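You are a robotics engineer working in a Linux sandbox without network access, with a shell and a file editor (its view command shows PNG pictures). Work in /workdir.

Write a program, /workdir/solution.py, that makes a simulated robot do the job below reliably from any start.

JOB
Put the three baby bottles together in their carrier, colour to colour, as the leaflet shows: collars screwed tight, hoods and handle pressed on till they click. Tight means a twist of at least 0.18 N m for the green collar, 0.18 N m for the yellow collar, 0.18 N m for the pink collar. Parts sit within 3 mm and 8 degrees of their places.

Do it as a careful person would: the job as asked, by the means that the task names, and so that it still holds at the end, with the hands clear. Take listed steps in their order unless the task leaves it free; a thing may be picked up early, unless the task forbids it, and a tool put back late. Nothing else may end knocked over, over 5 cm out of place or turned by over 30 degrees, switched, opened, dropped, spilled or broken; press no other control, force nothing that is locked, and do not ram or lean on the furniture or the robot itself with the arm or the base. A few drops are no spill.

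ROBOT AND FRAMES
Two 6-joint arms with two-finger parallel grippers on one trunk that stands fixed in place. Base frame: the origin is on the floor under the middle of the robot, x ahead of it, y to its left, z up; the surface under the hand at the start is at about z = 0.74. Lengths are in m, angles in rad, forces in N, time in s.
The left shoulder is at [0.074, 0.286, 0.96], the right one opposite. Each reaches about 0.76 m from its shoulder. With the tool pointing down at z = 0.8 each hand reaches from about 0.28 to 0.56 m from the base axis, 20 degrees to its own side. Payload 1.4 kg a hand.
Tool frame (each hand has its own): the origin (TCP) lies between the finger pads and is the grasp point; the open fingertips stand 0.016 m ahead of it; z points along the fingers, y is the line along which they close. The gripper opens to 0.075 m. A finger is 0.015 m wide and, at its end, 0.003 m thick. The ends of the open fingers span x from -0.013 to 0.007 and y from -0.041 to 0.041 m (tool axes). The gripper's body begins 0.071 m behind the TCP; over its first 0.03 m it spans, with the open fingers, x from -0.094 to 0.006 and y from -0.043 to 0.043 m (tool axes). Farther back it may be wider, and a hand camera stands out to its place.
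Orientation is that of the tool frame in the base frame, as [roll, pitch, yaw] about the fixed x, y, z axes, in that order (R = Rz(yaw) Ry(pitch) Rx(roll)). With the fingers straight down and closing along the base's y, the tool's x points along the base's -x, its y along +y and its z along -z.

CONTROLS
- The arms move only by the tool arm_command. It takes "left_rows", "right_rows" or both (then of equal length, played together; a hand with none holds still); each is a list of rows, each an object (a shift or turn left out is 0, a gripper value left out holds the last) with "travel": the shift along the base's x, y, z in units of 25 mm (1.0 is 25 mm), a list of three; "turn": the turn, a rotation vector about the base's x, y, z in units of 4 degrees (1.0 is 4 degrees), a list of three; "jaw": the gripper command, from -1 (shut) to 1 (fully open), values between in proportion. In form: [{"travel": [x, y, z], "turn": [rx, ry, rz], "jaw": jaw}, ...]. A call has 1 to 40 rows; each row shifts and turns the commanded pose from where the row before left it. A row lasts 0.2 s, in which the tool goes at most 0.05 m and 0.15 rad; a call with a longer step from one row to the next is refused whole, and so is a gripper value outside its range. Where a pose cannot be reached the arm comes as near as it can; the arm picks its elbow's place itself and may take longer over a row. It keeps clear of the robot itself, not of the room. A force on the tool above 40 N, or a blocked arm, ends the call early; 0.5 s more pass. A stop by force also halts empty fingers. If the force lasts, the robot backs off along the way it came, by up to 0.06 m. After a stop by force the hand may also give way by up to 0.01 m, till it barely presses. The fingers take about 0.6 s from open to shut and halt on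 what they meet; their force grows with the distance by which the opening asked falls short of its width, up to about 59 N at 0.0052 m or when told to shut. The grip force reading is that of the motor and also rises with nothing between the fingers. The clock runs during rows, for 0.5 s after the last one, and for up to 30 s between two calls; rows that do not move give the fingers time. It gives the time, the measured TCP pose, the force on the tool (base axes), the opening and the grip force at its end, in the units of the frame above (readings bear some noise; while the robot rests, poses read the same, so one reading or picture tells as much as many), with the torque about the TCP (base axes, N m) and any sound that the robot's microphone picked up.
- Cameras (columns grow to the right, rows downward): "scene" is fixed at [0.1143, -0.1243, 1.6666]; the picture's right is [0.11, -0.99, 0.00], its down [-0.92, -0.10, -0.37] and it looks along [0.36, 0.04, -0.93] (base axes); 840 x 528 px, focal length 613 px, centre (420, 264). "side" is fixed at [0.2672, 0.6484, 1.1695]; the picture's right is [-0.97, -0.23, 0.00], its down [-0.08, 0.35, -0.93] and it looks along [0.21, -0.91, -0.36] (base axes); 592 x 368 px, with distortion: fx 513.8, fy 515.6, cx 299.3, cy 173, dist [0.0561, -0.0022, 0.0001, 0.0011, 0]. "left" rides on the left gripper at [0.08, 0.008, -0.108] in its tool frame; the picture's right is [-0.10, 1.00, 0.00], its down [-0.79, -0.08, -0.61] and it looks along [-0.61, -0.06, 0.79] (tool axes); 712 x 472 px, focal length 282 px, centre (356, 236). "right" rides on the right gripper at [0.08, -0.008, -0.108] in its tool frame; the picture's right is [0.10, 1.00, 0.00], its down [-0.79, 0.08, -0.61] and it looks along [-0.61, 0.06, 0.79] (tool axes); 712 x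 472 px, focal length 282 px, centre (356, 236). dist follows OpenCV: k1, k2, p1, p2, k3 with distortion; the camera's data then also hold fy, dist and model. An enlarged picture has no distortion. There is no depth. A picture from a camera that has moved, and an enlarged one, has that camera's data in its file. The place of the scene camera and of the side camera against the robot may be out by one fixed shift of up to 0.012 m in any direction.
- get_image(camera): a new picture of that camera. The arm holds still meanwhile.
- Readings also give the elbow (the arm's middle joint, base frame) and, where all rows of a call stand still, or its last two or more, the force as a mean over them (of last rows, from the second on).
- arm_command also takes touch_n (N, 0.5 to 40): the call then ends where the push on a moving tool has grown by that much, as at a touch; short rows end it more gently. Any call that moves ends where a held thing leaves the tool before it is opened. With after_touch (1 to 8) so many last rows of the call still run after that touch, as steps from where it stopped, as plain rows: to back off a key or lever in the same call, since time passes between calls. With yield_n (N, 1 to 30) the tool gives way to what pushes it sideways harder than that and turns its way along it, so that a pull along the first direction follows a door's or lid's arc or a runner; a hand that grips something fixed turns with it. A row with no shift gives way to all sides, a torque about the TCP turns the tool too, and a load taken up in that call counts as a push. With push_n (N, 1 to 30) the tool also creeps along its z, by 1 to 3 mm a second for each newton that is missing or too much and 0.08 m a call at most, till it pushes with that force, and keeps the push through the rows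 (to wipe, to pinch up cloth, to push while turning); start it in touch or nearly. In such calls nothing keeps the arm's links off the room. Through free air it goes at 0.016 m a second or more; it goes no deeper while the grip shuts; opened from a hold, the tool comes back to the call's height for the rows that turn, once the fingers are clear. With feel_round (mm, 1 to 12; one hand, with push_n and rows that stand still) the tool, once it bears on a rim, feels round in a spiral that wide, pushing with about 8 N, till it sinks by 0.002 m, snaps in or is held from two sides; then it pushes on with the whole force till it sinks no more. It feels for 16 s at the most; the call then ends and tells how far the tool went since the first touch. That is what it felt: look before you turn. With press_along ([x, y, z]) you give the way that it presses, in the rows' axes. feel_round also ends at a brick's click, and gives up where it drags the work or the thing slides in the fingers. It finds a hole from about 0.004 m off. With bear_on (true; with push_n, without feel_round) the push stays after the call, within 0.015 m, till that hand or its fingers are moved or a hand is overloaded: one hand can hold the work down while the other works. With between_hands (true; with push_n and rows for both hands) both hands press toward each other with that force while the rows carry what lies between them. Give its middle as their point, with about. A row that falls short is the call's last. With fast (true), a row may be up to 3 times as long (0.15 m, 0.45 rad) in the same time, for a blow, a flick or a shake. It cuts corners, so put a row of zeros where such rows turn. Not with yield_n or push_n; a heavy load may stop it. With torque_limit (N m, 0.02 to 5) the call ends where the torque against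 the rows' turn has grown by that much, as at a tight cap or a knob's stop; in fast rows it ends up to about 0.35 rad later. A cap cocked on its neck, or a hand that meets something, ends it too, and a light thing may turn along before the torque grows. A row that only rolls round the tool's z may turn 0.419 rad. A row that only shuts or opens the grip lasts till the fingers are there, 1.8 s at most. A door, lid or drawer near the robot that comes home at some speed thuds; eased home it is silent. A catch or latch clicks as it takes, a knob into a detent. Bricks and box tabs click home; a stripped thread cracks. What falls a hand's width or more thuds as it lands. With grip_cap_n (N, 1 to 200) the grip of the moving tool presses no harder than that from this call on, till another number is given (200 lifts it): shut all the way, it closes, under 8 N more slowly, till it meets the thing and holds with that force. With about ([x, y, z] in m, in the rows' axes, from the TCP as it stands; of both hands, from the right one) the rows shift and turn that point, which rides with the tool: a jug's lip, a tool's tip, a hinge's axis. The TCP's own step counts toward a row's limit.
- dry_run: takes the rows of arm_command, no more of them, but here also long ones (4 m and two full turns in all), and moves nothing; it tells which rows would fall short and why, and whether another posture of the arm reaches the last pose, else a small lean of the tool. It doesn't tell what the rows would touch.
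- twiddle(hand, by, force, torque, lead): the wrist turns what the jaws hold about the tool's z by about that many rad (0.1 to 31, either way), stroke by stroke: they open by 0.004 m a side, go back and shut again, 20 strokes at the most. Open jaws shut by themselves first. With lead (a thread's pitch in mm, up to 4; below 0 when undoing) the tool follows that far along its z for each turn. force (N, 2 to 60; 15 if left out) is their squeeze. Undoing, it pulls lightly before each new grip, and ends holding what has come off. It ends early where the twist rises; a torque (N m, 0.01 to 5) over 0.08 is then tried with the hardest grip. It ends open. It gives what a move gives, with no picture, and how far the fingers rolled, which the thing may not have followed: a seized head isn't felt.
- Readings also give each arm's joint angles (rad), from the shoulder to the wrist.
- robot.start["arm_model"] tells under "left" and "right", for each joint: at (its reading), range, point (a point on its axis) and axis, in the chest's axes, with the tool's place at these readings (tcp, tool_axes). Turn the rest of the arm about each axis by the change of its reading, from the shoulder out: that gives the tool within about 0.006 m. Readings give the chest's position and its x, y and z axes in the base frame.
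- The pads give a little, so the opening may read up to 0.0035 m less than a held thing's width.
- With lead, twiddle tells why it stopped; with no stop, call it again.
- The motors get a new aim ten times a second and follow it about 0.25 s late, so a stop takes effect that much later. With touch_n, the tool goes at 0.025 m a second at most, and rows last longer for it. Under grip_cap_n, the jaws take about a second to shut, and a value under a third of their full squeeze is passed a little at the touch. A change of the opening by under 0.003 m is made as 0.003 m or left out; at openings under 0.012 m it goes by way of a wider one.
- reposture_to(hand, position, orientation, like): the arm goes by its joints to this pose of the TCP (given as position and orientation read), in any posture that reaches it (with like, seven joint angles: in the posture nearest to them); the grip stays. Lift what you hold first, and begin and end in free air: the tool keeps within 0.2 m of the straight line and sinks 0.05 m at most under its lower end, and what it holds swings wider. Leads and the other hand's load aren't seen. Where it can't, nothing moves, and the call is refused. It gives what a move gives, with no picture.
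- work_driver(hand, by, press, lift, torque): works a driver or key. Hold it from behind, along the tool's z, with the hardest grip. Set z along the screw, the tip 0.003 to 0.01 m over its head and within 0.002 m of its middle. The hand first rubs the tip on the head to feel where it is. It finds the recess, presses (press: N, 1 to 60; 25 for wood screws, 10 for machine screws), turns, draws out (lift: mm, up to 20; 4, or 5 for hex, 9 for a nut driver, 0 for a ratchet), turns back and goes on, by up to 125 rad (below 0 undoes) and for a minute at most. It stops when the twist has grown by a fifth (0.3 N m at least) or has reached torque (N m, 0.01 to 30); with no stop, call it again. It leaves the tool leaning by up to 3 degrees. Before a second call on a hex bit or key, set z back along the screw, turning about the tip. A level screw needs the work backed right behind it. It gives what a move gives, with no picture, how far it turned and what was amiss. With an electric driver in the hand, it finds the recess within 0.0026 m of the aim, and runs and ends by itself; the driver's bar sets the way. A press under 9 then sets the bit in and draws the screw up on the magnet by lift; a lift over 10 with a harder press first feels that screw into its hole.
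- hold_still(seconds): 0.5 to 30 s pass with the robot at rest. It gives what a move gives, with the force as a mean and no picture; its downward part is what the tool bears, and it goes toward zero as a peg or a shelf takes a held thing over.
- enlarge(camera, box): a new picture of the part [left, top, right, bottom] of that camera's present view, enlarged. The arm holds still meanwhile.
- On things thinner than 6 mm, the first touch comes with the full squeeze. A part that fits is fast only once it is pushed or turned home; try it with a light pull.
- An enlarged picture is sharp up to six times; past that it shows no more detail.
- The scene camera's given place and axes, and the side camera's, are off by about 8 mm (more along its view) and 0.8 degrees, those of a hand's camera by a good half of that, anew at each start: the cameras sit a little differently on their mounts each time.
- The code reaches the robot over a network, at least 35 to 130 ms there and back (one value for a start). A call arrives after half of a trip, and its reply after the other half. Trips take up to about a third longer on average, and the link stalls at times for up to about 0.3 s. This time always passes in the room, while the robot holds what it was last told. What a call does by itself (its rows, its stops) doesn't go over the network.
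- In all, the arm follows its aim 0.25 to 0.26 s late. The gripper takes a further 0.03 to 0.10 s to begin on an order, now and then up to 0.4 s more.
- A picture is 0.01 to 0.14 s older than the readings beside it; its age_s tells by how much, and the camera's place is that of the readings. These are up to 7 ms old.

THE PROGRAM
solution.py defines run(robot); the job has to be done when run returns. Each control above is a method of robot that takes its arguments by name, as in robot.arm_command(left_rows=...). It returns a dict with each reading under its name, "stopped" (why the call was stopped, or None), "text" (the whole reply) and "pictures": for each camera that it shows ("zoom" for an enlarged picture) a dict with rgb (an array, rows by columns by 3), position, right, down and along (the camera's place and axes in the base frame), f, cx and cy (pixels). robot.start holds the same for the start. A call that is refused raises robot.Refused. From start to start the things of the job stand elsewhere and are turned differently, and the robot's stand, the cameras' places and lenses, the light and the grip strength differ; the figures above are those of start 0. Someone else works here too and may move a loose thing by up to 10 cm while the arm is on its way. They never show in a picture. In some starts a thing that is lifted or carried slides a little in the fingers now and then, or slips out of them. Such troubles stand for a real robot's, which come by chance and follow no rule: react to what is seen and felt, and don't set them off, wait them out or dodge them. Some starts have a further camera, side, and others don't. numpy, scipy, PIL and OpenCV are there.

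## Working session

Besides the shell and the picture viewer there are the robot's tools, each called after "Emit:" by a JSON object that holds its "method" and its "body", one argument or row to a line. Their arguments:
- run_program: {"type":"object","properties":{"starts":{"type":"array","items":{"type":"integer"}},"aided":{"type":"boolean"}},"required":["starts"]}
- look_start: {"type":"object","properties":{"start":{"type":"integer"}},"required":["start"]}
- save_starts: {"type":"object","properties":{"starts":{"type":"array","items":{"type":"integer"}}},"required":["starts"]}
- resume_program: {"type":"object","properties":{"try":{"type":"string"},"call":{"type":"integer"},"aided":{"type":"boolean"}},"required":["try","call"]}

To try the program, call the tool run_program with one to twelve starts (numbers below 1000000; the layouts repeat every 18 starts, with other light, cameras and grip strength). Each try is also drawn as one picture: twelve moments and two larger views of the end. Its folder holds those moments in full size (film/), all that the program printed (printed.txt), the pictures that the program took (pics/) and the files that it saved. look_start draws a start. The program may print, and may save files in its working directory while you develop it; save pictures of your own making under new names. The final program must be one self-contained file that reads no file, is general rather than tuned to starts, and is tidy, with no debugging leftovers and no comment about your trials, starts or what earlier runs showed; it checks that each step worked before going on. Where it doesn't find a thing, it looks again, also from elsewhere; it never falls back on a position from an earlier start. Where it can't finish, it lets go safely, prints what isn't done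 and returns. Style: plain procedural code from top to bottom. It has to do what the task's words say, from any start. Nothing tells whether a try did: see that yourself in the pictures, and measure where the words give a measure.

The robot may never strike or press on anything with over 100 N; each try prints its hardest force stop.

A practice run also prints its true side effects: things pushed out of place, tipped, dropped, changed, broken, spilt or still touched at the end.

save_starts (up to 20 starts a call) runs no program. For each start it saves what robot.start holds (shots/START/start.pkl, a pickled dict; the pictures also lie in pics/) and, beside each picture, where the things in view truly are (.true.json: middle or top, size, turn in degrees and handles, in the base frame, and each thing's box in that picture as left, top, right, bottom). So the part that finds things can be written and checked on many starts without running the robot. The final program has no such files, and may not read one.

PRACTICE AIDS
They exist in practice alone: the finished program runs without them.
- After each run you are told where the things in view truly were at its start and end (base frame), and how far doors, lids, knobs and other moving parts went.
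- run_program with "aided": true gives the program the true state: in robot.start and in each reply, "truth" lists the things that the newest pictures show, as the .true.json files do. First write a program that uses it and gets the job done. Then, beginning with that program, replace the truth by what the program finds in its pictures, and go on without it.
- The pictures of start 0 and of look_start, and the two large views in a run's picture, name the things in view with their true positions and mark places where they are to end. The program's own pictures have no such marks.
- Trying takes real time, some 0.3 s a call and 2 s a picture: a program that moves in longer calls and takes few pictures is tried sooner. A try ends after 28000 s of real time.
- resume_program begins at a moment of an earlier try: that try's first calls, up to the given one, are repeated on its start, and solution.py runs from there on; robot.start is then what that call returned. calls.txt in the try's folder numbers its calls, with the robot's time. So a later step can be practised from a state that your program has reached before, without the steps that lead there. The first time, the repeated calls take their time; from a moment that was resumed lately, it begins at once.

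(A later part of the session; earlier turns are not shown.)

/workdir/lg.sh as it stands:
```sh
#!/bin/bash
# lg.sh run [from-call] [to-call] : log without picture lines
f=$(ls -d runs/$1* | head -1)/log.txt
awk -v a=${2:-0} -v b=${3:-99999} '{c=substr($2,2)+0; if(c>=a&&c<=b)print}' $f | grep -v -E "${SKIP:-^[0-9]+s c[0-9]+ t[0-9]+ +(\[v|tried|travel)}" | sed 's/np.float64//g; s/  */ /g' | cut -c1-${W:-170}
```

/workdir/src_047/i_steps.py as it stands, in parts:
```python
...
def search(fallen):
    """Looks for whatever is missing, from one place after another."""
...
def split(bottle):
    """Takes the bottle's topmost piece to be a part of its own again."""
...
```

```bash
cd /workdir; SKIP='tried|home|creep|pre |travel|refit|\[v[0-9]+ (left|right) .*\]$' W=200 ./lg.sh 047_start46 1180 1366; grep -E "sits|ASKEW" runs/047_start46/log.txt | tail -12 | cut -c1-120
```

```text
2791s c1180 t1887 == next pink hood [ 0.385 -0.085] left 2.6 <hood c1180>
2799s c1188 t1900 at pink hood left tilt 45 turn -30 miss [ 0.8 -0.9 1.4] 0.89
2803s c1191 t1903 held [ 5.8 0. 17.8] [ 0.7 -0.9] 0.0421 0.86
2818s c1195 t1911 <over c1195>
2834s c1199 t1919 off [1.5 1.4 0.6] 0.3 True 0.92 0.86
2857s c1205 t1932 off [0.7 0.5 1.4] 0.1 True 0.89 0.86
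2880s c1214 t1947 off [ 0.7 -0. 3.1] 0.1 True 0.90 0.86
2896s c1225 t1959 off [-0.738 -0.016 0.483] 0.3 True 0.91 0.86
2902s c1228 t1962 sits pink hood 0.3 0.8 0.5 0.88 TRUE [0.563, -0.09] z0.86 y9.0 t0
2913s c1233 t1970 REPLY None snap []
2916s c1234 t1972 tip [-0.1 0.2 1.5] 45.65
2924s c1235 t1974 press 15 [ 0.1 -0.5 2.1] 0 [-0.7 1. 0.8 0.6 0.2 -0.2]
2928s c1238 t1976 sits pink hood 0.4 0.9 0.2 0.91 TRUE [0.563, -0.09] z0.86 y9.0 t0
2940s c1242 t1982 tip [0.3 0.1 2. ] 45.65
2947s c1243 t1985 press 18 [ 0.4 0.6 -0.5] 0 [-0.7 1. 0.8 0.6 0.2 -0.2]
2952s c1246 t1987 sits pink hood 0.4 0.8 0.2 0.90 TRUE [0.563, -0.09] z0.86 y9.0 t0
2965s c1250 t1994 tip [-0.1 -0.3 2.3] 45.65
2974s c1251 t1996 REPLY stopped in row 11 (left hand): the arm was blocked (hand on something outside); the commanded pose is now the measured one None []
2976s c1252 t1997 press 22 [-1.2 0.5 -1.3] 0 [-0.7 1. 0.8 0.6 0.2 -0.2]
2983s c1255 t1998 sits pink hood 0.4 0.8 0.1 0.91 TRUE [0.563, -0.09] z0.86 y10.0 t0
2995s c1259 t2004 tip [ 1. -0.9 1.5] 45.65
3001s c1260 t2007 REPLY stopped in row 9 (left hand): the arm was blocked (hand on something outside); the commanded pose is now the measured one None []
3004s c1261 t2008 press 26 [-2.4 -3. -4.4] 0 [-0.7 1. 0.8 0.6 0.2 -0.2]
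3020s c1266 t2009 FORGET pink hood [ 0.552 -0.075 0.863]
3029s c1272 t2026 searched scene [] [v440 scene ca0.49/362 bo0.10/195]
3033s c1275 t2030 closely pink hood True [ 0.551 -0.073 0.862] [-0.172 0.14 0.975] [v442 right ho1.00/20 bo0.85/110 ha0.89/175 bo0.89/133 ca0.81/192 bo0.06/82 ho1.00/42 ho0.90/227] TRUE [0.544, -0.07]
3034s c1275 t2030 == next green hood [ 0.619 -0.174] right 3.4 <hood c1275>
3039s c1280 t2040 at green hood right tilt 45 turn 0 miss [ 0.7 -0.3 1.7] 0.81
3042s c1283 t2043 held [ 5.4 -0. 18. ] [0.294 0.126] 0.0421 0.89
3054s c1287 t2053 <over c1287>
3071s c1296 t2070 off [-0.2 2.4 0.4] 0.1 True 0.87 0.77
3092s c1305 t2087 off [ 0.682 -0.595 0.2 ] 0.2 True 0.84 0.85
3102s c1313 t2096 off [0.8 0.2 2.1] 0.3 True 0.88 0.81
3113s c1324 t2107 off [-0.152 -0.279 0.871] 0.4 True 0.88 0.82
3117s c1327 t2110 sits green hood 0.9 0.7 0.4 0.73 TRUE [0.558, 0.062] z0.86 y108.0 t0
3123s c1333 t2120 REPLY None snap []
3123s c1333 t2120 tip [1.7 1.7 1. ] 45.88
3129s c1334 t2123 press 15 [ 2.1 -0.4 -1. ] 0 [ 0.6 0.9 0.9 0.6 -0.1 0.1]
3134s c1337 t2124 sits green hood 1.1 1.1 0.4 0.86 TRUE [0.558, 0.062] z0.86 y108.0 t0
3141s c1341 t2130 tip [0.542 0.728 1.067] 45.88
3147s c1342 t2133 press 18 [ 0.6 0.2 -0.1] 0 [ 0.6 0.9 0.8 0.6 -0.1 0.1]
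3151s c1345 t2134 sits green hood 0.9 1.0 0.2 0.87 TRUE [0.558, 0.062] z0.86 y108.0 t0
3157s c1349 t2141 tip [ 0.778 -0.011 0.945] 45.88
3165s c1350 t2145 press 22 [ 4.4 0.9 -0.5] 0 [ 0.6 0.9 0.8 0.6 -0.1 0.1]
3169s c1353 t2146 sits green hood 0.9 1.0 0.2 0.86 TRUE [0.558, 0.062] z0.86 y108.0 t0
3176s c1357 t2153 tip [-0.484 0.594 1.233] 45.88
3180s c1358 t2155 REPLY stopped in row 10 (right hand): the arm was blocked (hand on something outside); the commanded pose is now the measured one None []
3182s c1359 t2156 press 26 [ 0.2 -2.1 -0.6] 0 [ 0.6 0.9 0.8 0.6 -0.1 0.1]
3190s c1362 t2157 sits green hood 1.1 1.2 0.6 0.87 TRUE [0.557, 0.062] z0.86 y108.0 t0
3190s c1362 t2157 == next green hood [0.559 0.063] left 2.9 <hood c1362>
2223s c1034 t1626 sits pink bottle 0.8 0.4 0.2 0.89 TRUE [0.564, -0.089] z0.747 y91.0 t0
2271s c1064 t1672 sits yellow collar 0.5 -0.2 0.2 0.98 TRUE [0.562, -0.013] z0.855 y-123.0 t0
2789s c1179 t1881 sits yellow bottle 0.3 0.4 0.5 0.84 TRUE [0.56, -0.014] z0.747 y-71.0 t0
2902s c1228 t1962 sits pink hood 0.3 0.8 0.5 0.88 TRUE [0.563, -0.09] z0.86 y9.0 t0
2928s c1238 t1976 sits pink hood 0.4 0.9 0.2 0.91 TRUE [0.563, -0.09] z0.86 y9.0 t0
2952s c1246 t1987 sits pink hood 0.4 0.8 0.2 0.90 TRUE [0.563, -0.09] z0.86 y9.0 t0
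2983s c1255 t1998 sits pink hood 0.4 0.8 0.1 0.91 TRUE [0.563, -0.09] z0.86 y10.0 t0
3117s c1327 t2110 sits green hood 0.9 0.7 0.4 0.73 TRUE [0.558, 0.062] z0.86 y108.0 t0
3134s c1337 t2124 sits green hood 1.1 1.1 0.4 0.86 TRUE [0.558, 0.062] z0.86 y108.0 t0
3151s c1345 t2134 sits green hood 0.9 1.0 0.2 0.87 TRUE [0.558, 0.062] z0.86 y108.0 t0
3169s c1353 t2146 sits green hood 0.9 1.0 0.2 0.86 TRUE [0.558, 0.062] z0.86 y108.0 t0
3190s c1362 t2157 sits green hood 1.1 1.2 0.6 0.87 TRUE [0.557, 0.062] z0.86 y108.0 t0
```

```bash
cd /workdir; for s in 41 43 47 48 49 50 51 52; do echo "--- $s"; grep -E " (ASKEW|NOT|LOST|FORGET|BALK|MOVED|SHIFT|NO R|TROUBLE|REPLY stopped)" runs/047_start$s/log.txt | grep -v "torque\|twist" | cut -d' ' -f2,4- | cut -c1-120 | head -30; done; grep -h -B1 -A1 "snap" runs/047_start4[1378]/log.txt runs/047_start5*/log.txt| grep -E "tip|press" | cut -d' ' -f4- | cut -c1-60 | head -70
```

```text
--- 41
--- 43
c277 BALK blue vent left 0.99 None
c285 BALK blue vent left 0.96 None
c294 BALK blue vent right 0.97 None
c297 BALK blue vent left 0.97 None
c299 BALK blue vent right 0.97 None
c301 BALK blue vent left 0.97 None
--- 47
--- 48
c149 MOVED blue vent [0.366 0.11  0.74 ] [0.432 0.09  0.74 ] [v52 right ]
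c307 ASKEW amber teat 6.0 2.9 13.0 0.85 TRUE [0.509, 0.087] z0.859 y-161.0 t13
c317 BALK amber teat right 0.96 None
c317 NOT HELD amber teat 0.0304 4.40 0.96
c319 FORGET amber teat [0.321 0.236 0.74 ]
--- 49
c276 BALK blue vent right 0.0000 None
c410 BALK amber teat right 0.90 None
c410 NOT HELD amber teat 0.0298 5.50 0.90
c412 FORGET amber teat [0.336 0.232 0.74 ]
c417 MOVED green collar [0.417 0.071 0.74 ] [ 0.421 -0.006  0.74 ] [v127 scene ]
c649 FORGET yellow collar [0.421 0.08  0.744]
c665 BALK amber teat left 0.94 None
c665 NOT HELD amber teat 0.0000 29.10 0.94
c667 FORGET amber teat [0.598 0.06  0.861]
c777 BALK yellow collar left 0.96 None
c788 REPLY stopped in row 11 (right hand): the arm was blocked; the commanded pose is now the measured one None []
c807 REPLY stopped in row 11 (right hand): the arm was blocked; the commanded pose is now the measured one None []
c817 REPLY stopped in row 11 (right hand): the arm was blocked; the commanded pose is now the measured one None []
c826 REPLY stopped in row 11 (right hand): the arm was blocked; the commanded pose is now the measured one None []
c836 REPLY stopped in row 11 (right hand): the arm was blocked; the commanded pose is now the measured one None []
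c900 NOT OVER True 0.86 0.09
c907 NOT OVER True 0.89 0.0693
c914 NOT OVER True 0.85 0.0644
c924 FORGET yellow bottle [ 0.342 -0.085  0.745]
c929 MOVED white carrier [0.578 0.058 0.74 ] [0.602 0.07  0.74 ] [v320 scene bo0.19/170 bo0.12/158]
c1032 REPLY stopped in row 21 (right hand): the arm was blocked; the commanded pose is now the measured one None []
--- 50
c589 NO ROUTE right [ 0.301 -0.073  1.083] (20, np.float64(0.6019785025226442)) None
c589 NOT TIGHT TRUE [0.333, 0.048] z1.067 y-176.0 t77
c647 NO ROUTE right [ 0.301 -0.077  1.08 ] (20, np.float64(0.627773586480687)) None
c647 NOT TIGHT TRUE [0.333, 0.045] z1.064 y-179.0 t76
--- 51
c200 BALK blue vent left 0.0000 None
c622 BALK green bottle left 0.78 None
--- 52
c311 ASKEW amber teat 9.5 1.7 21.0 0.98 TRUE [0.451, 0.035] z0.855 y-132.0 t21
c318 FORGET amber teat [0.458 0.043 0.863]
c427 FORGET amber teat [ 0.341 -0.018  0.741]
  tip [0.681 0.129 0.667] 30.60
  press 15 [ 0.6 -0.8 -1.3] 1 [-0.3  0.4  1.7  0.6 -0.3  0.5
  tip [0.862 1.268 0.902] 39.46
  press 15 [ 1.9  2.4 -1.6] 1 [ 0.6  0.7  1.3  0.6  0.1 -0.2
  tip [ 1.263 -0.628  0.414] 45.67
  press 15 [ 0.   0.8 -1. ] 1 [-0.1  0.1  2.1  0.2 -0.5  0.5
  press 19 [ 0.9 -0.  -1. ] 1 [-0.4  0.4  1.6  0.5  0.1 -0.2
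  tip [1.3 0.3 0.6] 32.66
  press 15 [ 1.1  2.2 -0.7] 1 [ 0.6  0.4  1.6  0.6 -0.3  0.4
  tip [-0.343  0.355  0.073] 43.05
  press 15 [ 1.5  0.6 -1.9] 1 [ 0.8  0.5  1.5  0.6 -0.6  0.8
  tip [-0.16   0.579 -0.06 ] 36.60
  press 15 [ 0.7 -0.3 -0.8] 1 [ 0.3  0.4  1.7  0.7  0.5 -0.8
  press 19 [-1.1  2.2 -1.2] 1 [ 0.5  0.4  1.6  0.3 -0.   0.1
  tip [-0.109 -0.257 -0.118] 36.52
  press 15 [-1.  -0.3 -1.1] 1 [-0.6  0.7  1.1  0.6 -0.2  0.3
  tip [ 1.  -0.8  1.3] 41.10
  press 15 [ 0.6  0.  -1.2] 1 [-0.3  0.4  1.7  0.3 -0.2  0.3
  tip [-0.032 -0.439  0.463] 45.33
  press 15 [ 0.8  1.3 -0.8] 1 [ 0.8  0.7  1.2  0.5 -0.5  0.5
  press 19 [-0.1  1.  -1.5] 1 [ 0.6  0.7  1.4  0.  -0.  -0. 
  tip [0.644 0.182 1.205] 41.11
  press 15 [ 2.4 -1.1 -0.8] 1 [-0.2  0.4  1.7  0.4 -0.2  0.3
  tip [ 0.102 -0.777 -0.977] 42.01
  press 15 [ 0.8  1.4 -0.7] 1 [ 0.6  0.6  1.4  0.4  0.2 -0.1
  tip [-0.081 -0.303  0.777] 44.64
  press 15 [ 1.7  1.3 -1.5] 1 [ 0.8  0.9  0.9  0.7 -0.4  0.5
  press 19 [ 0.3 -0.8 -1.6] 1 [-0.4  0.5  1.5  0.3  0.2 -0.2
  tip [ 2.6 -1.9  1.6] 29.76
  press 15 [-2.3  1.7 -1.2] 1 [-0.6  0.7  1.2  0.8 -0.2  0.3
  tip [0.856 0.392 0.857] 39.75
  press 15 [ 0.7 -0.7 -1.2] 1 [-0.5  0.4  1.7  0.4 -0.3  0.3
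  tip [0.4 0.8 1.7] 36.36
  press 15 [ 0.9 -0.1 -2. ] 1 [ 0.7  0.9  0.8  0.8  0.3 -0.3
  press 19 [ 0.9  0.4 -0.9] 1 [0.6 0.6 1.5 0.2 0.  0. ]
  tip [0.988 0.432 0.166] 36.83
  press 15 [ 1.7  1.1 -1.3] 1 [ 0.1  0.4  1.7  0.4  0.2 -0.3
  tip [0.3 0.4 1.6] 21.82
  press 15 [-0.1 -0.5 -1.7] 1 [ 0.3  0.7  1.1  0.9  0.1 -0.3
  tip [ 0.5  2.  -0.4] 46.01
  press 15 [ 0.5 -1.  -0.8] 1 [ 0.6  0.6  1.4  0.5 -0.6  0.7
  press 19 [-0.2  0.1 -1.2] 1 [ 0.3  0.5  1.6  0.2 -0.   0. 
  tip [-1.4  0.5  0.8] 33.48
  press 15 [ 3.5 -3.2 -1.6] 1 [-0.7  0.6  1.3  0.7 -0.1  0.1
  tip [0.677 0.735 0.557] 39.43
  press 15 [ 1.9  0.8 -1. ] 1 [ 0.4  0.3  1.8  0.4  0.2 -0.3
  tip [1.077 1.219 0.665] 43.26
  press 15 [ 0.7  1.4 -1.6] 1 [ 0.8  0.7  1.3  0.7 -0.5  0.7
  press 19 [ 0.5  1.  -1.4] 1 [ 0.5  0.5  1.5  0.4 -0.   0. 
```

```bash
cd /workdir; SKIP='tried|home|creep|pre |travel|twist ' W=170 ./lg.sh 047_start49 628 700 | cut -d' ' -f2,4- | grep -v '^c[0-9]* \[v'; echo ...; SKIP='tried|home|creep|pre |travel|twist ' W=170 ./lg.sh 047_start49 770 905 | cut -d' ' -f2,4- | grep -v '^c[0-9]* \[v'
```

```text
c633 at yellow collar left tilt 39 turn -20 miss [0.262 0.098 0.625] 0.84
c636 held [ 6.7 0.1 18.4] [0.065 0.2 ] 0.0439 0.96
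c640 <over c640>
c642 refit yellow bottle 0.66 [v202 right co0.96/145 bo0.66/160 bo0.82/444 bo0.86/274 te0.95/205]
c642 refit yellow bottle 0.83 [v203 right co0.96/145 bo0.83/161 bo0.82/444 bo0.86/274 te0.95/205]
c642 top off amber teat [-1.6 -1.5 0. ] 0.95
c644 set down 7.85 [0.42 0.08 0.74]
c649 FORGET yellow collar [0.421 0.08 0.744]
c654 searched scene [] [v205 scene ]
c657 closely yellow collar True [0.421 0.078 0.74 ] [-0.009 0.002 1. ] [v207 left ho0.97/67 ho1.00/14 ca0.82/11 co0.98/42 co0.94/309] TRUE [0.422, 0.073] z0.74
c657 == next amber teat [0.598 0.059] left 2.8 <teat c657>
c664 at amber teat left tilt 42 turn 0 miss [-0.4 -0.8 3.1] 0.94
c665 BALK amber teat left 0.94 None
c665 NOT HELD amber teat 0.0000 29.10 0.94
c667 FORGET amber teat [0.598 0.06 0.861]
c672 searched scene [] [v210 scene ]
c675 closely amber teat True [0.597 0.06 0.862] [ 0.001 -0. 1. ] [v212 left ho0.96/79 ho0.97/79 bo0.85/78 bo0.86/129 bo0.86/85 ca0.86/247 ha0.71/85 co0.96/73 
c675 == next amber teat [0.597 0.06 ] right 3.3 <teat c675>
c683 at amber teat right tilt 54 turn 0 miss [ 0.9 -0.1 2.2] 0.95
c686 held [ 9. -0.1 19.8] [0.9 1.1] 0.0199 0.95
c689 refit yellow bottle 0.57 [v217 left ho1.00/15 bo0.57/176 bo0.91/268 bo0.93/228 ca0.83/41 ha0.56/41 te0.77/107]
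c689 refit yellow bottle 0.57 [v218 left ho1.00/15 bo0.57/176 bo0.91/268 bo0.93/228 ca0.83/41 ha0.56/41 te0.77/107]
c690 refit yellow bottle 0.53 [v220 right ]
c690 refit yellow bottle 0.53 [v221 right ]
c690 <over c690>
c691 refit blue vent 0.12 [v223 left bo0.90/125 bo0.86/218 bo0.88/350 ca1.00/30 te0.67/115 ve0.12/138]
c692 refit blue vent 0.0797 [v225 right bo0.89/139 bo0.88/316 bo0.55/91 te1.00/98 ve0.08/138]
c693 refit blue vent 0.17 [v227 left bo0.95/122 bo0.91/412 bo0.90/261 ca0.82/130 ha0.54/48 te0.40/121 ve0.17/109]
c694 refit blue vent 0.60 [v229 right bo0.91/150 bo0.86/345 bo0.79/325 ca0.89/35 te0.98/123 ve0.60/98]
c694 top off blue vent [-0.342 -0.675 0. ] 0.60
...
c777 at yellow collar left tilt 48 turn 40 miss [ 1.4 -0.6 5.8] 0.96
c777 BALK yellow collar left 0.96 None
c778 strokes cost=-0.21 hand=right tilt=1.10 turn=0.0000 span=0.70
c786 at yellow collar right tilt 63 turn 0 miss [-0.228 0.5 0.894] 0.95
c788 REPLY stopped in row 11 (right hand): the arm was blocked; the commanded pose is now the measured one None []
c791 refit yellow bottle 0.59 [v262 right bo0.59/221 bo0.48/253 bo0.27/347 co0.84/174]
c791 refit yellow bottle 0.89 [v263 right bo0.89/221 bo0.48/253 bo0.27/347 co0.84/174]
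c791 stroke [ -5.3 0.3 107.1] 0.84 TRUE [0.605, 0.058] z0.855 y-151.0 t0
c800 stroke [ -3.7 0.4 106.9] 0.88 TRUE [0.606, 0.058] z0.854 y167.0 t0
c807 REPLY stopped in row 11 (right hand): the arm was blocked; the commanded pose is now the measured one None []
c810 stroke [ -2.5 0.6 106.4] 0.93 TRUE [0.609, 0.06] z0.854 y127.0 t0
c817 REPLY stopped in row 11 (right hand): the arm was blocked; the commanded pose is now the measured one None []
c820 refit yellow collar 0.97 [v270 right bo0.61/222 bo0.40/235 bo0.16/266 co0.97/174]
c820 refit yellow bottle 0.61 [v271 right bo0.61/222 bo0.40/235 bo0.16/266 co0.97/174]
c820 refit yellow bottle 0.80 [v272 right bo0.80/225 bo0.40/235 bo0.16/266 co0.97/174]
c820 stroke [ -2. -0.1 106.7] 0.97 TRUE [0.613, 0.062] z0.854 y87.0 t0
c826 REPLY stopped in row 11 (right hand): the arm was blocked; the commanded pose is now the measured one None []
c829 stroke [ 1. 0.7 106.2] 0.85 TRUE [0.619, 0.065] z0.853 y48.0 t0
c836 REPLY stopped in row 11 (right hand): the arm was blocked; the commanded pose is now the measured one None []
c839 refit yellow bottle 0.55 [v277 right bo0.55/220 bo0.08/206 bo0.10/213 co0.71/174]
c839 refit yellow bottle 0.73 [v278 right bo0.73/219 bo0.08/206 bo0.10/213 co0.71/174]
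c839 stroke [ -9.6 0.8 105.6] 0.71 TRUE [0.622, 0.067] z0.853 y9.0 t0
c840 <twisted c840>
c847 at yellow bottle left tilt 42 turn -10 miss [-0.555 -0.392 0.891] 0.83
c850 held [76.8 1. 96.4] [ 0.4 -0.8] 0.0439 0.87
c863 grip 0.0450 0.00 0.01 [2.6, -0.1, -0.2] [1.9, 4.4, 0.5]
c864 rolled 1.73 0.02 0.07 None
c874 grip 0.0454 0.01 0.03 [0.5, -0.9, -0.4] [-0.6, -0.2, -0.1]
c876 rolled 1.73 0.06 0.18 None
c885 grip 0.0460 -0.01 0.04 [1.1, -0.1, 0.7] [1.0, -0.8, -0.6]
c886 REPLY stopped in row 40 (right hand): the torque grew by the amount asked; the commanded pose is now the measured one None []
c886 rolled 0.13 0.04 -0.03 stopped in row 40 (right hand): the torque grew by the amount asked; the commanded pose is now the measured one
c895 tight TRUE [0.389, 0.05] z1.073 y-14.0 t91
c899 refit white carrier 0.12 [v293 left bo0.95/439 bo0.24/395 bo0.05/334 ca0.12/163]
c899 refit white carrier 0.12 [v294 left bo0.95/439 bo0.24/395 bo0.05/334 ca0.12/163]
c900 refit white carrier 0.09 [v296 right bo0.86/247 bo0.02/96 bo0.03/457 ca0.09/442]
c900 refit white carrier 0.09 [v297 right bo0.86/247 bo0.02/96 bo0.03/457 ca0.09/442]
c900 NOT OVER True 0.86 0.09
```

```bash
cd /workdir; for s in 42 46 48 49; do grep -B6 -E "NOT HELD amber" runs/047_start$s/log.txt | grep -E "at amber|NOT HELD|\[v" | cut -d' ' -f2,4- | cut -c1-130; echo; done; grep -h "at amber" runs/047*/log.txt | cut -d' ' -f7- | sed 's/  */ /g' | awk '{print}' | cut -c1-70 | head -60
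```

```text
c228  [v79 right ]
c230  [v80 right te0.97/199 bo0.95/19 ca0.99/111]
c233 at amber teat right tilt 36 turn 0 miss [-0.5 -0.3  2.9] 0.97
c234 NOT HELD amber teat 0.0289 10.30 0.97

c299  [v99 right ]
c301  [v100 right te1.00/41 te0.97/197 te0.90/88]
c304 at amber teat right tilt 42 turn -10 miss [-0.   0.9  4.6] 0.97
c305 NOT HELD amber teat 0.0000 33.30 0.97

c311  [v105 right ]
c313  [v106 right te0.96/199 te0.97/92 co0.88/83]
c316 at amber teat right tilt 39 turn 30 miss [-0.5  0.3  3.9] 0.96
c317 NOT HELD amber teat 0.0304 4.40 0.96

c404  [v125 right ]
c406  [v126 right te0.90/199]
c409 at amber teat right tilt 48 turn 30 miss [0.4 0.1 4. ] 0.90
c410 NOT HELD amber teat 0.0298 5.50 0.90
c659  [v208 left ]
c661  [v209 left bo0.73/201 bo0.81/173 bo0.86/388 ca0.93/61 te0.94/197]
c664 at amber teat left tilt 42 turn 0 miss [-0.4 -0.8  3.1] 0.94
c665 NOT HELD amber teat 0.0000 29.10 0.94

left tilt 30 turn -10 miss [-1.5 1.5 -0.9] 0.96
left tilt 24 turn -30 miss [1.283 0.348 0.319] 0.97
right tilt 36 turn 20 miss [-0.356 -1.044 1.144] 0.95
right tilt 36 turn 0 miss [-0.5 -0.3 2.9] 0.97
left tilt 45 turn 20 miss [ 0.2 -0.3 1.8] 0.96
right tilt 39 turn 60 miss [1.6 0.8 1.7] 0.99
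right tilt 30 turn 50 miss [ 0.143 -0.318 1.054] 1.00
right tilt 33 turn 10 miss [0.9 0.7 3. ] 0.98
left tilt 24 turn -20 miss [0.895 0.444 0.522] 0.97
right tilt 42 turn 50 miss [ 0.211 -1.161 0.237] 0.97
right tilt 42 turn -10 miss [-0. 0.9 4.6] 0.97
right tilt 45 turn 0 miss [-0.9 0.5 5.8] 0.92
left tilt 45 turn 60 miss [ 0.5 -0.8 1.5] 0.95
left tilt 36 turn -40 miss [-0.7 -0.5 1.4] 0.98
left tilt 48 turn 20 miss [ 0.334 -0.894 1.003] 0.97
left tilt 42 turn 60 miss [-4. 0.7 -0.8] 0.94
left tilt 36 turn 30 miss [-0.748 -0.942 0.88 ] 0.93
right tilt 0 turn 12 miss [-1.5 0.9 1.1] 0.95
left tilt 48 turn -74 miss [1. 0.3 2.7] 0.98
left tilt 39 turn -40 miss [-0.004 -0.467 0.956] 0.98
right tilt 33 turn 0 miss [-0.094 -1.095 0.451] 0.98
left tilt 33 turn 10 miss [ 0.888 -0.2 1.169] 0.98
left tilt 30 turn -40 miss [ 1.058 -0.071 1.061] 0.92
left tilt 30 turn -20 miss [ 0.2 -1.9 2.9] 0.93
right tilt 39 turn 30 miss [-0.5 0.3 3.9] 0.96
right tilt 42 turn 0 miss [-0.667 1.18 0.844] 0.88
left tilt 21 turn -30 miss [-0.867 0.221 -0.309] 0.95
left tilt 15 turn -60 miss [0.08 0.048 0.245] 0.98
right tilt 45 turn 60 miss [0.2 0.4 1.8] 0.90
left tilt 42 turn 70 miss [ 0.258 -1.095 1.082] 0.93
right tilt 48 turn 30 miss [0.4 0.1 4. ] 0.90
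left tilt 36 turn 70 miss [-0.127 0.374 0.575] 0.95
left tilt 42 turn 0 miss [-0.4 -0.8 3.1] 0.94
right tilt 54 turn 0 miss [ 0.9 -0.1 2.2] 0.95
right tilt 24 turn 10 miss [0.2 0.3 1.4] 0.98
right tilt 33 turn -20 miss [-0.274 0.151 0.787] 0.98
right tilt 45 turn 30 miss [0.272 0.859 0.983] 0.97
right tilt 30 turn -20 miss [0.386 0.917 0.955] 0.99
right tilt 27 turn 40 miss [-0.372 0.18 0.839] 0.98
right tilt 42 turn 50 miss [1.3 0.2 3.2] 0.97
left tilt 33 turn -20 miss [0.3 0.8 1.4] 0.96
left tilt 42 turn -60 miss [-0.107 0.996 0.169] 0.96
left tilt 33 turn 10 miss [0.113 0.034 0.687] 0.95
left tilt 30 turn -20 miss [0.07 0.367 0.97 ] 0.94
right tilt 45 turn 70 miss [ 0.1 -0.1 1.3] 0.94
```

```bash
cd /workdir; SKIP='tried|\[v' W=170 ./lg.sh 047_start42 932 971 | cut -d' ' -f2,4- ; python3 - <<'E'
import re,glob,numpy as np
rows=[]
for f in sorted(glob.glob('runs/047*/log.txt')):
    for l in open(f):
        m=re.search(r'creep (\w+) (\[.*?\]) miss (\[.*?\]) trail (\[.*?\])',l)
        if m: rows.append([int(f.split('start')[1][:2]),m[1]=='left']+eval(m[2])+eval(m[3])+eval(m[4]))
a=np.array(rows); print(a.shape)
np.set_printoptions(precision=1,suppress=True,linewidth=150)
for lo,hi in((0,.8),(.8,1),(1,1.3),(1.3,1.7),(1.7,3)):
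    k=(a[:,4]>=lo)&(a[:,4]<hi); print(lo,hi,k.sum(),'miss',np.median(a[k,8:14],0),a[k,8:14].std(0),'trail',np.median(a[k,14:],0))
for s in np.unique(a[:,0]):
    for h in (0,1):
        k=(a[:,0]==s)&(a[:,1]==h); print(s,h,k.sum(),np.median(a[k,8:12],0),a[k,8:12].std(0))
E
```

```text
c932 <over c932>
c933 home [ 1.4 -0.6 -47.4]
c934 creep right [0.5, 0.82, 1.16, 0.48, -0.27, 0.32] miss [0.1, -0.7, 7.2, -4.6, -5.1, 6.9] trail [-3.0, -12.5, 1.1, -3.4, 6.2, -5.6]
c934 home [0.762 1.051 0.761]
c935 home [0.406 0.976 0.178]
c936 home [0.56 0.744 0.461]
c937 home [ 0.251 0.189 -0.08 ]
c937 pre [-0.3 -0.2 2.5]
c939 off [-0.8 1.9 1.9] 1.0 True 0.81 0.76
c939 home [ 0.8 -1.9 0.5]
c940 home [ 0.02 -1.195 -0.179]
c941 home [-0.078 -0.82 -0.33 ]
c942 home [-0.292 -0.233 -0.693]
c942 pre [0.3 0.2 3.1]
c944 off [0.3 0.9 2.8] 1.3 True 0.82 0.75
c944 home [-0.336 -0.939 -0.355]
c945 home [-0.255 -0.645 -0.281]
c946 home [-0.533 0.121 -0.329]
c947 home [-0.027 0.542 0.063]
c948 home [-0.11 0.49 -0.19]
c949 home [-0.118 0.673 -0.338]
c950 home [-0.288 0.617 -0.269]
c951 home [ 0.207 0.669 -0.834]
c952 home [ 0.505 -0.25 -0.549]
c953 creep right [0.5, 0.81, 1.17, 0.46, -0.27, 0.31] miss [-2.5, -14.7, 11.6, -13.8, 4.5, 2.5] trail [2.8, 13.0, -4.0, 6.1, 1.6, -6.0]
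c953 pre [1.3 0.1 9.1]
c955 off [ 2.5 -0.8 9.7] 1.2 True 0.84 0.74
c955 home [-2.5 0.8 -7.3]
c956 creep right [0.5, 0.81, 1.18, 0.46, -0.27, 0.31] miss [2.2, -2.0, 12.6, -9.9, 1.5, -0.8] trail [0.1, 13.0, -5.1, 2.2, -4.0, -5.1]
c956 home [ 1.6 -0.8 1.5]
c957 home [1.8 0.1 3.2]
c958 creep right [0.5, 0.81, 1.18, 0.46, -0.27, 0.31] miss [0.6, 2.2, 4.1, -4.1, -5.8, -0.1] trail [-3.0, 11.0, 3.5, -3.6, 1.0, -4.4]
c958 home [0.2 0.9 1.4]
c959 home [-0.1 1.4 1. ]
c960 home [0.4 0.9 2.9]
c961 creep right [0.5, 0.81, 1.18, 0.46, -0.27, 0.31] miss [0.2, 0.6, -2.9, 1.5, -4.7, 6.8] trail [-2.0, 12.6, 8.0, -8.0, 4.4, -1.3]
c961 home [-0.5 0.2 -1.5]
c962 home [0.6 1.6 1.8]
c963 creep right [0.5, 0.81, 1.18, 0.46, -0.27, 0.31] miss [1.4, -1.0, -1.5, -0.1, -4.2, 9.1] trail [-2.8, 13.0, 8.0, -7.6, 7.0, -6.0]
c963 home [-0.3 -0.7 -2. ]
c963 pre [0.3 0.7 4.4]
c965 off [1. 0.6 4.5] 0.4 True 0.84 0.78
c965 home [-1. -0.6 -2.1]
c966 creep right [0.51, 0.81, 1.18, 0.46, -0.27, 0.31] miss [-0.4, 2.8, -3.6, 4.0, -2.4, 1.5] trail [-2.3, 10.0, 8.0, -8.0, 7.0, -6.0]
c966 home [-0.033 0.648 -0.112]
c967 home [1.2 0.5 2.7]
c968 creep right [0.51, 0.81, 1.18, 0.46, -0.27, 0.31] miss [-0.2, 4.7, -3.0, 2.7, -0.6, 3.2] trail [-2.7, 8.7, 8.0, -8.0, 6.5, -1.3]
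c968 home [0.217 0.21 1.132]
c968 pre [-0.217 -0.21 1.268]
c970 off [-0.586 0.401 0.199] 0.4 True 0.86 0.70
(1086, 20)
0 0.8 11 miss [ 0.3  7.2 -5.5 -1.1 -0.8 -0.5] [ 1.9  5.8 10.4  7.8  3.3  2.6] trail [ -1.  -13.    8.   -7.3   0.3  -3.4]
0.8 1 88 miss [ 0.3  0.6  3.3 -2.8  0.4  0.2] [1.4 6.5 9.8 7.5 2.9 3.1] trail [-2.5 11.1  4.8 -5.4 -0.6  0.4]
1 1.3 320 miss [ 0.4  0.9  2.  -2.8 -0.2  0.5] [2.3 6.2 7.8 8.2 4.6 3.9] trail [-2.3 11.8  5.7 -5.4  0.9 -0.3]
1.3 1.7 445 miss [ 0.5  1.1  1.7 -2.5 -0.1  0.1] [1.8 4.3 5.8 5.1 3.1 3.2] trail [-2.2 12.   6.2 -5.5 -0.3 -0.6]
1.7 3 222 miss [ 0.6  1.1  1.1 -2.8 -0.1 -0.2] [2.  5.  5.2 6.6 3.5 3.5] trail [-2.  12.   6.8 -5.2  0.6 -0.5]
41.0 0 35 [ 0.8  0.3  2.3 -1.9] [1.8 4.2 6.8 6.1]
41.0 1 61 [ 0.   0.7  2.9 -3.7] [1.8 4.4 5.4 5.4]
42.0 0 82 [ 0.5 -0.2  2.  -4. ] [1.6 5.7 7.4 6.6]
42.0 1 10 [ 0.6 -1.2  3.  -3.2] [1.4 6.  6.3 5.5]
43.0 0 56 [ 0.6  1.1  2.2 -2. ] [1.7 4.  5.5 4.6]
43.0 1 43 [ 0.4  1.1  1.6 -3. ] [1.5 4.3 6.3 5.1]
46.0 0 56 [ 1.2  0.2  1.9 -2.9] [ 4.2  7.8  6.8 11. ]
46.0 1 91 [ 0.3  1.1  1.8 -1.5] [ 1.8  8.5  9.6 12.1]
47.0 0 31 [ 0.3  0.7  1.  -2.3] [2.6 5.9 6.8 4.5]
47.0 1 45 [ 0.6  1.6  1.8 -2.8] [1.8 4.7 6.6 4.3]
48.0 0 28 [ 0.6  0.1  2.7 -3.1] [1.8 5.7 5.4 5.3]
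48.0 1 70 [ 0.4  1.6  2.  -2.5] [1.4 4.7 6.1 5.2]
49.0 0 45 [ 0.2  1.2  1.  -1.6] [1.6 3.5 6.9 6.7]
49.0 1 112 [ 0.3  1.3  2.  -2.5] [1.5 5.  8.2 6.5]
50.0 0 47 [ 0.4  0.9  2.1 -2.3] [1.8 3.6 7.1 5.4]
50.0 1 69 [ 0.3  1.6  2.7 -3.3] [1.6 4.5 6.5 5.6]
51.0 0 90 [ 0.6  1.1  1.4 -2.5] [1.6 4.3 5.3 4.7]
51.0 1 4 [-0.2  0.8  3.5 -0.4] [0.6 1.8 5.5 2.9]
52.0 0 67 [ 0.8  0.5  0.7 -3.3] [1.7 3.5 5.7 4.7]
52.0 1 44 [ 1.1  0.6  0.4 -1.9] [2.4 3.9 5.2 4.6]
```

```bash
cd /workdir; SKIP='tried|home|creep|pre |\[v' W=170 ./lg.sh 047_start43 268 330 | cut -d' ' -f2,4- | head -50; echo; SKIP='tried|home|creep|pre |\[v' W=170 ./lg.sh 047_start50 570 592 | cut -d' ' -f2,4- ; SKIP='tried|home|creep|pre |\[v' W=170 ./lg.sh 047_start50 630 720 | cut -d' ' -f2,4- | grep -v "twist \|off"
```

```text
c268 sits blue vent 0.3 1.1 0.5 0.97 TRUE [0.457, 0.02] z0.848 y172.0 t0
c269 == next blue vent [ 0.228 -0.243] left 3.0 <vent c269>
c269 travel right [ 0.246 -0.467 1.02 ] (3, (0.4970944121672701)) 14
c270 travel left [ 0.233 -0.237 0.799] (61, (1.8868252489527477)) 23
c275 REPLY None None ["left hand out of reach, approached as far as the arm can: row 1 (row 1: the arm would meet the robot's body; short by 0.007 m and 0.0 rad
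c276 REPLY None None ["left hand out of reach, approached as far as the arm can: row 1 (row 1: the arm would meet the robot's body; short by 0.008 m and 0.0 rad
c277 REPLY None None ["left hand out of reach, approached as far as the arm can: row 1 (row 1: the arm would meet the robot's body; short by 0.008 m and 0.0 rad
c277 at blue vent left tilt 39 turn -60 miss [ 1.2 -0.8 -7.5] 0.99
c277 BALK blue vent left 0.99 None
c278 == next blue vent [ 0.228 -0.243] left 4.5 <vent c278>
c278 travel left [ 0.228 -0.236 0.799] (16, (1.8094079315112255)) 20
c281 REPLY None None ["left hand out of reach, approached as far as the arm can: row 1 (row 1: the arm would meet the robot's body; short by 0.02 m and 0.035 ra
c283 REPLY None None ["left hand out of reach, approached as far as the arm can: row 1 (row 1: the arm would meet the robot's body; short by 0.009 m and 0.017 r
c284 REPLY None None ["left hand out of reach, approached as far as the arm can: row 1 (row 1: the arm would meet the robot's body; short by 0.009 m and 0.017 r
c285 at blue vent left tilt 36 turn -20 miss [ -1.9 6. -20.3] 0.96
c285 BALK blue vent left 0.96 None
c286 == next blue vent [ 0.228 -0.243] right 5.4 <vent c286>
c286 travel left [0.246 0.467 1.02 ] (37, (3.968534386635868)) 36
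c287 travel right [ 0.228 -0.244 0.8 ] (24, (2.8591394210377743)) 36
c288 REPLY None None ["right hand out of reach, approached as far as the arm can: row 35 (row 35: the arm would meet the robot's body; short by 0.006 m and 0.03
c292 REPLY None None ["right hand out of reach, approached as far as the arm can: row 1 (row 1: the arm would meet the robot's body; short by 0.004 m and 0.0 ra
c293 REPLY None None ["right hand out of reach, approached as far as the arm can: row 1 (row 1: the arm would meet the robot's body; short by 0.009 m and 0.017 
c294 REPLY None None ["right hand out of reach, approached as far as the arm can: row 1 (row 1: the arm would meet the robot's body; short by 0.009 m and 0.017 
c294 at blue vent right tilt 15 turn 60 miss [-2.7 -0.6 -8.3] 0.97
c294 BALK blue vent right 0.97 None
c295 == next blue vent [ 0.228 -0.244] left 7.3 <vent c295>
c295 travel right [ 0.246 -0.467 1.02 ] (27, (2.676941124239187)) 37
c296 travel left [ 0.229 -0.234 0.798] (42, (4.049205643471026)) 38
c297 REPLY None None ["left hand out of reach, approached as far as the arm can: row 34 (row 34: the arm would meet the robot's body; short by 0.006 m and 0.0 r
c297 BALK blue vent left 0.97 None
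c297 == next blue vent [ 0.228 -0.244] right 7.9 <vent c297>
c297 travel left [0.246 0.467 1.02 ] (21, (2.596917849009082)) 30
c298 travel right [ 0.228 -0.25 0.8 ] (24, (2.444004837379161)) 30
c299 REPLY None None ["right hand out of reach, approached as far as the arm can: row 28 (row 28: the arm would meet the robot's body; short by 0.014 m and 0.01
c299 BALK blue vent right 0.97 None
c299 == next blue vent [ 0.228 -0.244] left 8.5 <vent c299>
c299 travel right [ 0.246 -0.467 1.02 ] (12, (1.3471138331866042)) 26
c300 travel left [ 0.229 -0.24 0.8 ] (37, (4.506748325473927)) 38
c301 REPLY None None ["left hand out of reach, approached as far as the arm can: row 35 (row 35: the arm would meet the robot's body; short by 0.014 m and 0.017
c301 BALK blue vent left 0.97 None
c301 == next blue vent [ 0.228 -0.244] left 9.7 <vent c301>
c301 travel left [ 0.235 -0.236 0.798] (59, (1.9316872656360706)) 23
c308 at blue vent left tilt 48 turn -60 miss [-0.4 -0.1 2.3] 0.92
c311 held [ 6.2 -0.2 20.6] [0.579 0.62 ] 0.0322 0.98
c311 travel left [ 0.465 -0.056 0.896] (61, (1.295357785011634)) 17
c312 travel right [ 0.321 -0.235 1.011] (1, (0.26192248209884644)) 13
c315 <over c315>
c325 off [-0.5 -0.6 1.5] 0.2 True 1.00 0.98

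c576 stroke [ -0.4 -0.5 105.6] 0.92 TRUE [0.461, 0.044] z0.853 y161.0 t0
c577 <twisted c577>
c577 travel left [0.46 0.051 0.94 ] (6, (0.1828517447488299)) 7
c584 at yellow bottle left tilt 24 turn -20 miss [ 0.3 -0.4 2.6] 0.92
c587 held [ 46.3 1. 113.7] [ 0.213 -0.772] 0.0433 0.85
c587 travel left [0.348 0.116 1.128] (20, (0.6019785025226442)) 18
c589 NO ROUTE right [ 0.301 -0.073 1.083] (20, (0.6019785025226442)) None
c589 NOT TIGHT TRUE [0.333, 0.048] z1.067 y-176.0 t77
c590 travel left [0.46 0.051 0.908] (23, (0.5721595112258071)) 19
c591 travel right [ 0.305 -0.109 0.919] (1, (0.4385899963188872)) 12
c636 stroke [ -0.5 -0.3 103.4] 1.00 TRUE [0.462, 0.044] z0.851 y-107.0 t0
c637 <twisted c637>
c637 travel left [0.461 0.051 0.94 ] (6, (0.20024064755139995)) 8
c642 at yellow bottle left tilt 24 turn -20 miss [-0.028 -0.721 0.841] 0.91
c645 held [ 48.2 0.5 113.4] [ 0.745 -0.38 ] 0.0433 0.89
c645 travel left [0.35 0.116 1.127] (20, (0.627773586480687)) 18
c647 NO ROUTE right [ 0.301 -0.077 1.08 ] (20, (0.627773586480687)) None
c647 NOT TIGHT TRUE [0.333, 0.045] z1.064 y-179.0 t76
c648 travel left [0.461 0.05 0.908] (30, (0.5816644119849274)) 19
c649 travel right [ 0.305 -0.109 0.919] (1, (0.43884822576802723)) 12
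c652 <over c652>
c665 lowered 1.4 [-0.6, 0.3, 1.2]
c668 sits yellow bottle 0.8 -0.3 0.1 0.97 TRUE [0.46, 0.045] z0.747 y140.0 t0
c669 strokes cost=-3.72 hand=left tilt=0.47 turn=0.70 span=1.57
c669 travel right [ 0.246 -0.467 1.02 ] (1, (0.46015219572721844)) 12
c670 travel left [0.458 0.048 0.911] (14, (0.3165107271699662)) 13
c677 at yellow collar left tilt 27 turn 40 miss [0.183 0.034 0.887] 0.96
c682 stroke [ -0.4 -0. 102.9] 0.96 TRUE [0.461, 0.045] z0.85 y163.0 t0
c689 stroke [ -0.4 0.5 102.3] 0.92 TRUE [0.461, 0.044] z0.849 y74.0 t0
c698 stroke [ -0.2 -0.4 101.8] 0.97 TRUE [0.461, 0.044] z0.849 y-16.0 t0
c699 <twisted c699>
c699 travel left [0.46 0.051 0.94 ] (6, (0.1829760342950462)) 7
c704 at yellow bottle left tilt 24 turn -20 miss [-0.5 -0.2 1.4] 0.86
c707 held [ 47.1 0.4 110.5] [ 0.9 -1.1] 0.0433 0.94
c707 travel left [0.348 0.114 1.186] (22, (0.7769844392902917)) 18
c709 travel right [ 0.308 -0.073 1.141] (9, (0.6631648371049106)) 32
c719 grip 0.0467 -0.01 0.02 [-2.5, 0.1, -1.6] [0.7, -0.1, 0.0]
c720 REPLY stopped in row 3 (right hand): the torque grew by the amount asked; the commanded pose is now the measured one None []
c720 rolled -1.70 0.06 -0.13 stopped in row 3 (right hand): the torque grew by the amount asked; the commanded pose is now the measured one
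```

```bash
cd /workdir; cat dev/tools.py | head -70; cat dev/sim.py; ls runs/047_start50/*.pkl | grep -v k_ | tr '\n' ' '
```

```text
import sys,pickle,time; sys.path.insert(0,'/workdir/src'); sys.path.insert(0,'/workdir/dev')
from i_steps import *
np.set_printoptions(precision=2,suppress=True,linewidth=200)
def truth_parts(truth):
    out=[]
    for t in truth:
        w=t['name'].split(); kind={'insert':'vent'}.get(w[-1],w[-1])
        if kind not in SHAPES and kind!='carrier': continue
        c={'vent':'blue','teat':'amber','carrier':'white'}.get(kind,w[0])
        out.append((kind,c,pose([t['centre'][0],t['centre'][1],t['foot_top_z'][0]],rot(UP*t['yaw']*DEG) if kind=='carrier' else np.eye(3)),t))
    return out
def from_truth(truth,s=0.001):
    for kind,c,T,t in truth_parts(truth):
        job['parts'].append(add_part(kind,c,T,[s,s,.0002,.001,.001,.01 if kind=='carrier' else 0]))
def draw(view,name,parts=None,scale=1):
    im=np.ascontiguousarray(np.clip(view['rgb'][:,:,::-1]*255,0,255).astype(np.uint8))
    if scale!=1: im=cv2.resize(im,None,fx=scale,fy=scale,interpolation=cv2.INTER_CUBIC)
    fr=all_frames(); view['T']=camera_frame(view['camera'],fr)[0]; pcs=solids(fr)
    for p in parts or job['parts']:
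        T=part_frame(p,fr)[0]; u=None
        for c,e in visible_edges(view,p,fr,pcs):
            U=project(view,apply(T,e['points']))[0]
            for u in U: cv2.circle(im,tuple(int(t) for t in((u+.5)*scale-.5)*8),7,(0,0,255) if p['fit']>.5 else (255,255,0),-1,cv2.LINE_AA,3)
        if u is not None: cv2.putText(im,f"{p['fit']:.2f}",tuple(int(t) for t in U.mean(0)*scale),0,.45,(255,255,255),1,cv2.LINE_AA)
    job['n']=job.get('n',0)+1
    cv2.putText(im,f"{job['n']} {name}",(4,14),0,.5,(255,0,255),1,cv2.LINE_AA)
    cv2.imwrite(f"v{job['n']:03d}.jpg",im,[1,88])
def save(name):
    pickle.dump({k:v for k,v in job.items() if k not in('robot','reply')},open(name+'.pkl','wb'))
def load(robot,path):
    job.update(pickle.load(open(path,'rb'))); job.update(robot=robot,reply=robot.start)
def get_part(kind,colour=None,near=None):
    c=[p for p in job['parts'] if p['kind']==kind and colour in(None,p['colour'])]
    if near is not None: c.sort(key=lambda p:np.linalg.norm(part_pose(p)[:2,3]-near[:2]))
    return c[0]
def truth_now(kind,near,cam='scene'):
    tr=[t for t in truth_parts(job['robot'].get_image(camera=cam)['truth']) if t[0]==kind]
    t=min(tr,key=lambda t:np.linalg.norm(t[2][:3,3]-near))[3]
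    return {k:t[k] for k in('name','centre','yaw','tilt','foot_top_z')}
def status(h):
    r=job['reply']; return f"t{r['t']:.1f} F{np.round(r[h+'_ft_force'],1)} M{np.round(r[h+'_moment'],2)} w{r[h+'_width']} g{r[h+'_gripper_force']} {r['stopped'] or ''} {r.get('sound','')}"
def calibrate(hand):
    f=add_part('fingers','black',np.eye(4),np.zeros(6),hand)
    v=take_picture(hand,tool_pose(hand)[:3,3],2); observe(v,[f]); draw(v,'fingers',[f]); print(hand,'eye',job['x'][job['mount slot'][hand]]*1e3,f['fit'])
def at(h,p,tilt,dyaw=0): p=np.array(p); return pose(p,leaning(heading(h,p)+dyaw*DEG,tilt*DEG))
def rep(p): T=part_pose(p); return f"{p['name']} {np.round(T[:3,3]*1e3,1)} tilt {np.round(T[:2,2]/DEG,1)} fit {p['fit']:.2f}/{p['seen']}"
def keep(view,name):
    job.setdefault('kept',[]); d={k:v for k,v in job.items() if k not in('robot','kept','log','dev')}; d['reply']={k:v for k,v in job['reply'].items() if k not in('pictures','truth')}
    v={k:view[k] for k in('camera','f','centre','T')}; v['rgb']=np.clip(view['rgb']*255,0,255).round().astype(np.uint8)
    pickle.dump((v,d),open(f"k_{name}.pkl",'wb'))
def unkeep(path):
    v,d=pickle.load(open(path,'rb')); job.clear(); job.update(d); v['rgb']=v['rgb'].astype(np.float32)/255; return v

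def torques(h):
    r=job['reply']; T=read_pose(h); a=posture(h,T); J=np.c_[np.cross(a['axes'],T[:3,3]-a['points']),a['axes']]
    return J@np.r_[r[h+'_ft_force'],r[h+'_moment']]
def merge(base,p,z):
    base['pieces'].append((p['kind'],p['colour'],UP*z)); job['parts']=[q for q in job['parts'] if q is not p]

def truths(cam,names):
    tr=job['robot'].get_image(camera=cam)['truth']
    return ' | '.join(f"{t['name'].split()[-1]} {np.round(np.array(t['centre'][:2])*1e3).astype(int)} z{t['foot_top_z'][0]} y{t['yaw']} t{t['tilt']}" for n in names for t in tr if t['name']==n)
from lay import *
HANDLES={0:(.58,-.24),1:(.67,-.37),2:(.59,-.15),3:(.68,-.18),4:(.37,-.17),5:(.47,-.08),6:(.37,-.35),7:(.36,-.2),9:(.52,-.31),10:(.41,-.22),12:(.28,-.16),13:(.62,-.27),14:(.527,-.202),15:(.32,-.36),16:(.43,-.31)}
class Fake:
    Refused=KeyError
    def __init__(s,n): s.start=pickle.load(open(f'/workdir/shots/{n}/start.pkl','rb'))
    def get_image(s,camera): return s.start
def setpose(h,T,w=None):
    job['reply']=dict(job['reply']); job['reply'][h+'_position']=T[:3,3]; job['reply'][h+'_orientation']=Rotation.from_matrix(T[:3,:3]).as_euler('xyz')
    if w is not None: job['reply'][h+'_width']=w
def all_truth(n):
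    import glob
    L=layout(n)
    for m in range(500,520):
        if m%18==n: L+=layout(m)
    for f in glob.glob('/workdir/runs/03[34]_start*/survey.pkl'):
        if int(f.split('start')[1].split('/')[0])%18==n: L+=pickle.load(open(f,'rb'))[1]
    out=[]
    for t in L:
        if not any(t['name']==u['name'] and np.hypot(*np.subtract(t['centre'],u['centre'])[:2])<.01 for u in out): out.append(t)
    return out
def setup(n):
    job.clear(); start_job(Fake(n)); list_kit(); from_truth([t for t in all_truth(n) if 'handle' not in t['name']])
    job['parts'].append(add_part('handle','white',pose([*HANDLES.get(n,(.45,-.42)),TABLE]),np.zeros(6)))
    job['kit']=list(job['parts']); mark_patch()
    for h in HANDS: setpose(h,rest_pose(h))
import i_steps as S
def fake():
    def take(p,g,c): p['c']=c; p['g']=g; return True
    def deliver(p,g,seat):
        c=p['c']; out.append(f"{p['kind'][:2]}:{c['hand'][0]}{c['tilt']/DEG:.0f}/{c['cost']:.1f}")
        if p['kind'] in('bottle','handle'): put_at(p,pose(seat_point(seat)),np.zeros(6)); p['loose']=False
        else: join(p,seat['base'],seat['at'])
    def set_down(p,g,spots):
        c=p['c']; h=c['hand']; pt=grip_point(p,g); local=inverse(grasp_pose(pt,g,heading(h,pt)+c['turn'],c['tilt']))@part_pose(p)
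        cost,T,spot=best_set_down(h,p,local,spots)
        out.append(f"SHIFT({p['name']} {pt[:2].round(2)} {h[0]}{c['tilt']/DEG:.0f} tip{g['tip']*1e3:.0f} c{c['cost']:.1f} ->{spot[:2].round(2)} lean{np.degrees(np.arccos(min(1,(T@local)[2,2]))):.0f})"); put_at(p,pose(spot),np.zeros(6))
    def tighten(b):
        c=split(b); s=longest_stroke(c,b); join(c,b,UP*.1015); job['tight'].add(b['colour']); out.append(f"tw{s['span']/DEG:.0f}" if np.isfinite(s['cost']) else 'NOSTROKE')
    S.take,S.deliver,S.set_down,S.tighten=take,deliver,set_down,tighten
out=[]
if __name__=='__main__':
  fake()
  for n in (map(int,sys.argv[1:]) if sys.argv[1:] else range(18)):
    setup(n); out.clear(); t0=time.time()
    try:
        for _ in range(30):
            if not S.advance(): break
    except Exception as e: out.append(repr(e))
    print(f"L{n}",' '.join(o for o in out if not(o[2]==':' and float(o.split('/')[1])<4) and o!='tw90'),'%.0fs'%(time.time()-t0),flush=True)
runs/047_start50/c1025.pkl runs/047_start50/c1039.pkl runs/047_start50/c1067.pkl runs/047_start50/c1082.pkl runs/047_start50/c122.pkl runs/047_start50/c137.pkl runs/047_start50/c155.pkl runs/047_start50/c170.pkl runs/047_start50/c188.pkl runs/047_start50/c202.pkl runs/047_start50/c223.pkl runs/047_start50/c23.pkl runs/047_start50/c236.pkl runs/047_start50/c251.pkl runs/047_start50/c266.pkl runs/047_start50/c290.pkl runs/047_start50/c304.pkl runs/047_start50/c328.pkl runs/047_start50/c341.pkl runs/047_start50/c35.pkl runs/047_start50/c375.pkl runs/047_start50/c388.pkl runs/047_start50/c434.pkl runs/047_start50/c491.pkl runs/047_start50/c508.pkl runs/047_start50/c521.pkl runs/047_start50/c57.pkl runs/047_start50/c577.pkl runs/047_start50/c594.pkl runs/047_start50/c637.pkl runs/047_start50/c652.pkl runs/047_start50/c699.pkl runs/047_start50/c72.pkl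 runs/047_start50/c734.pkl runs/047_start50/c749.pkl runs/047_start50/c764.pkl runs/047_start50/c837.pkl runs/047_start50/c896.pkl runs/047_start50/c914.pkl runs/047_start50/c929.pkl runs/047_start50/c975.pkl runs/047_start50/c990.pkl 
```

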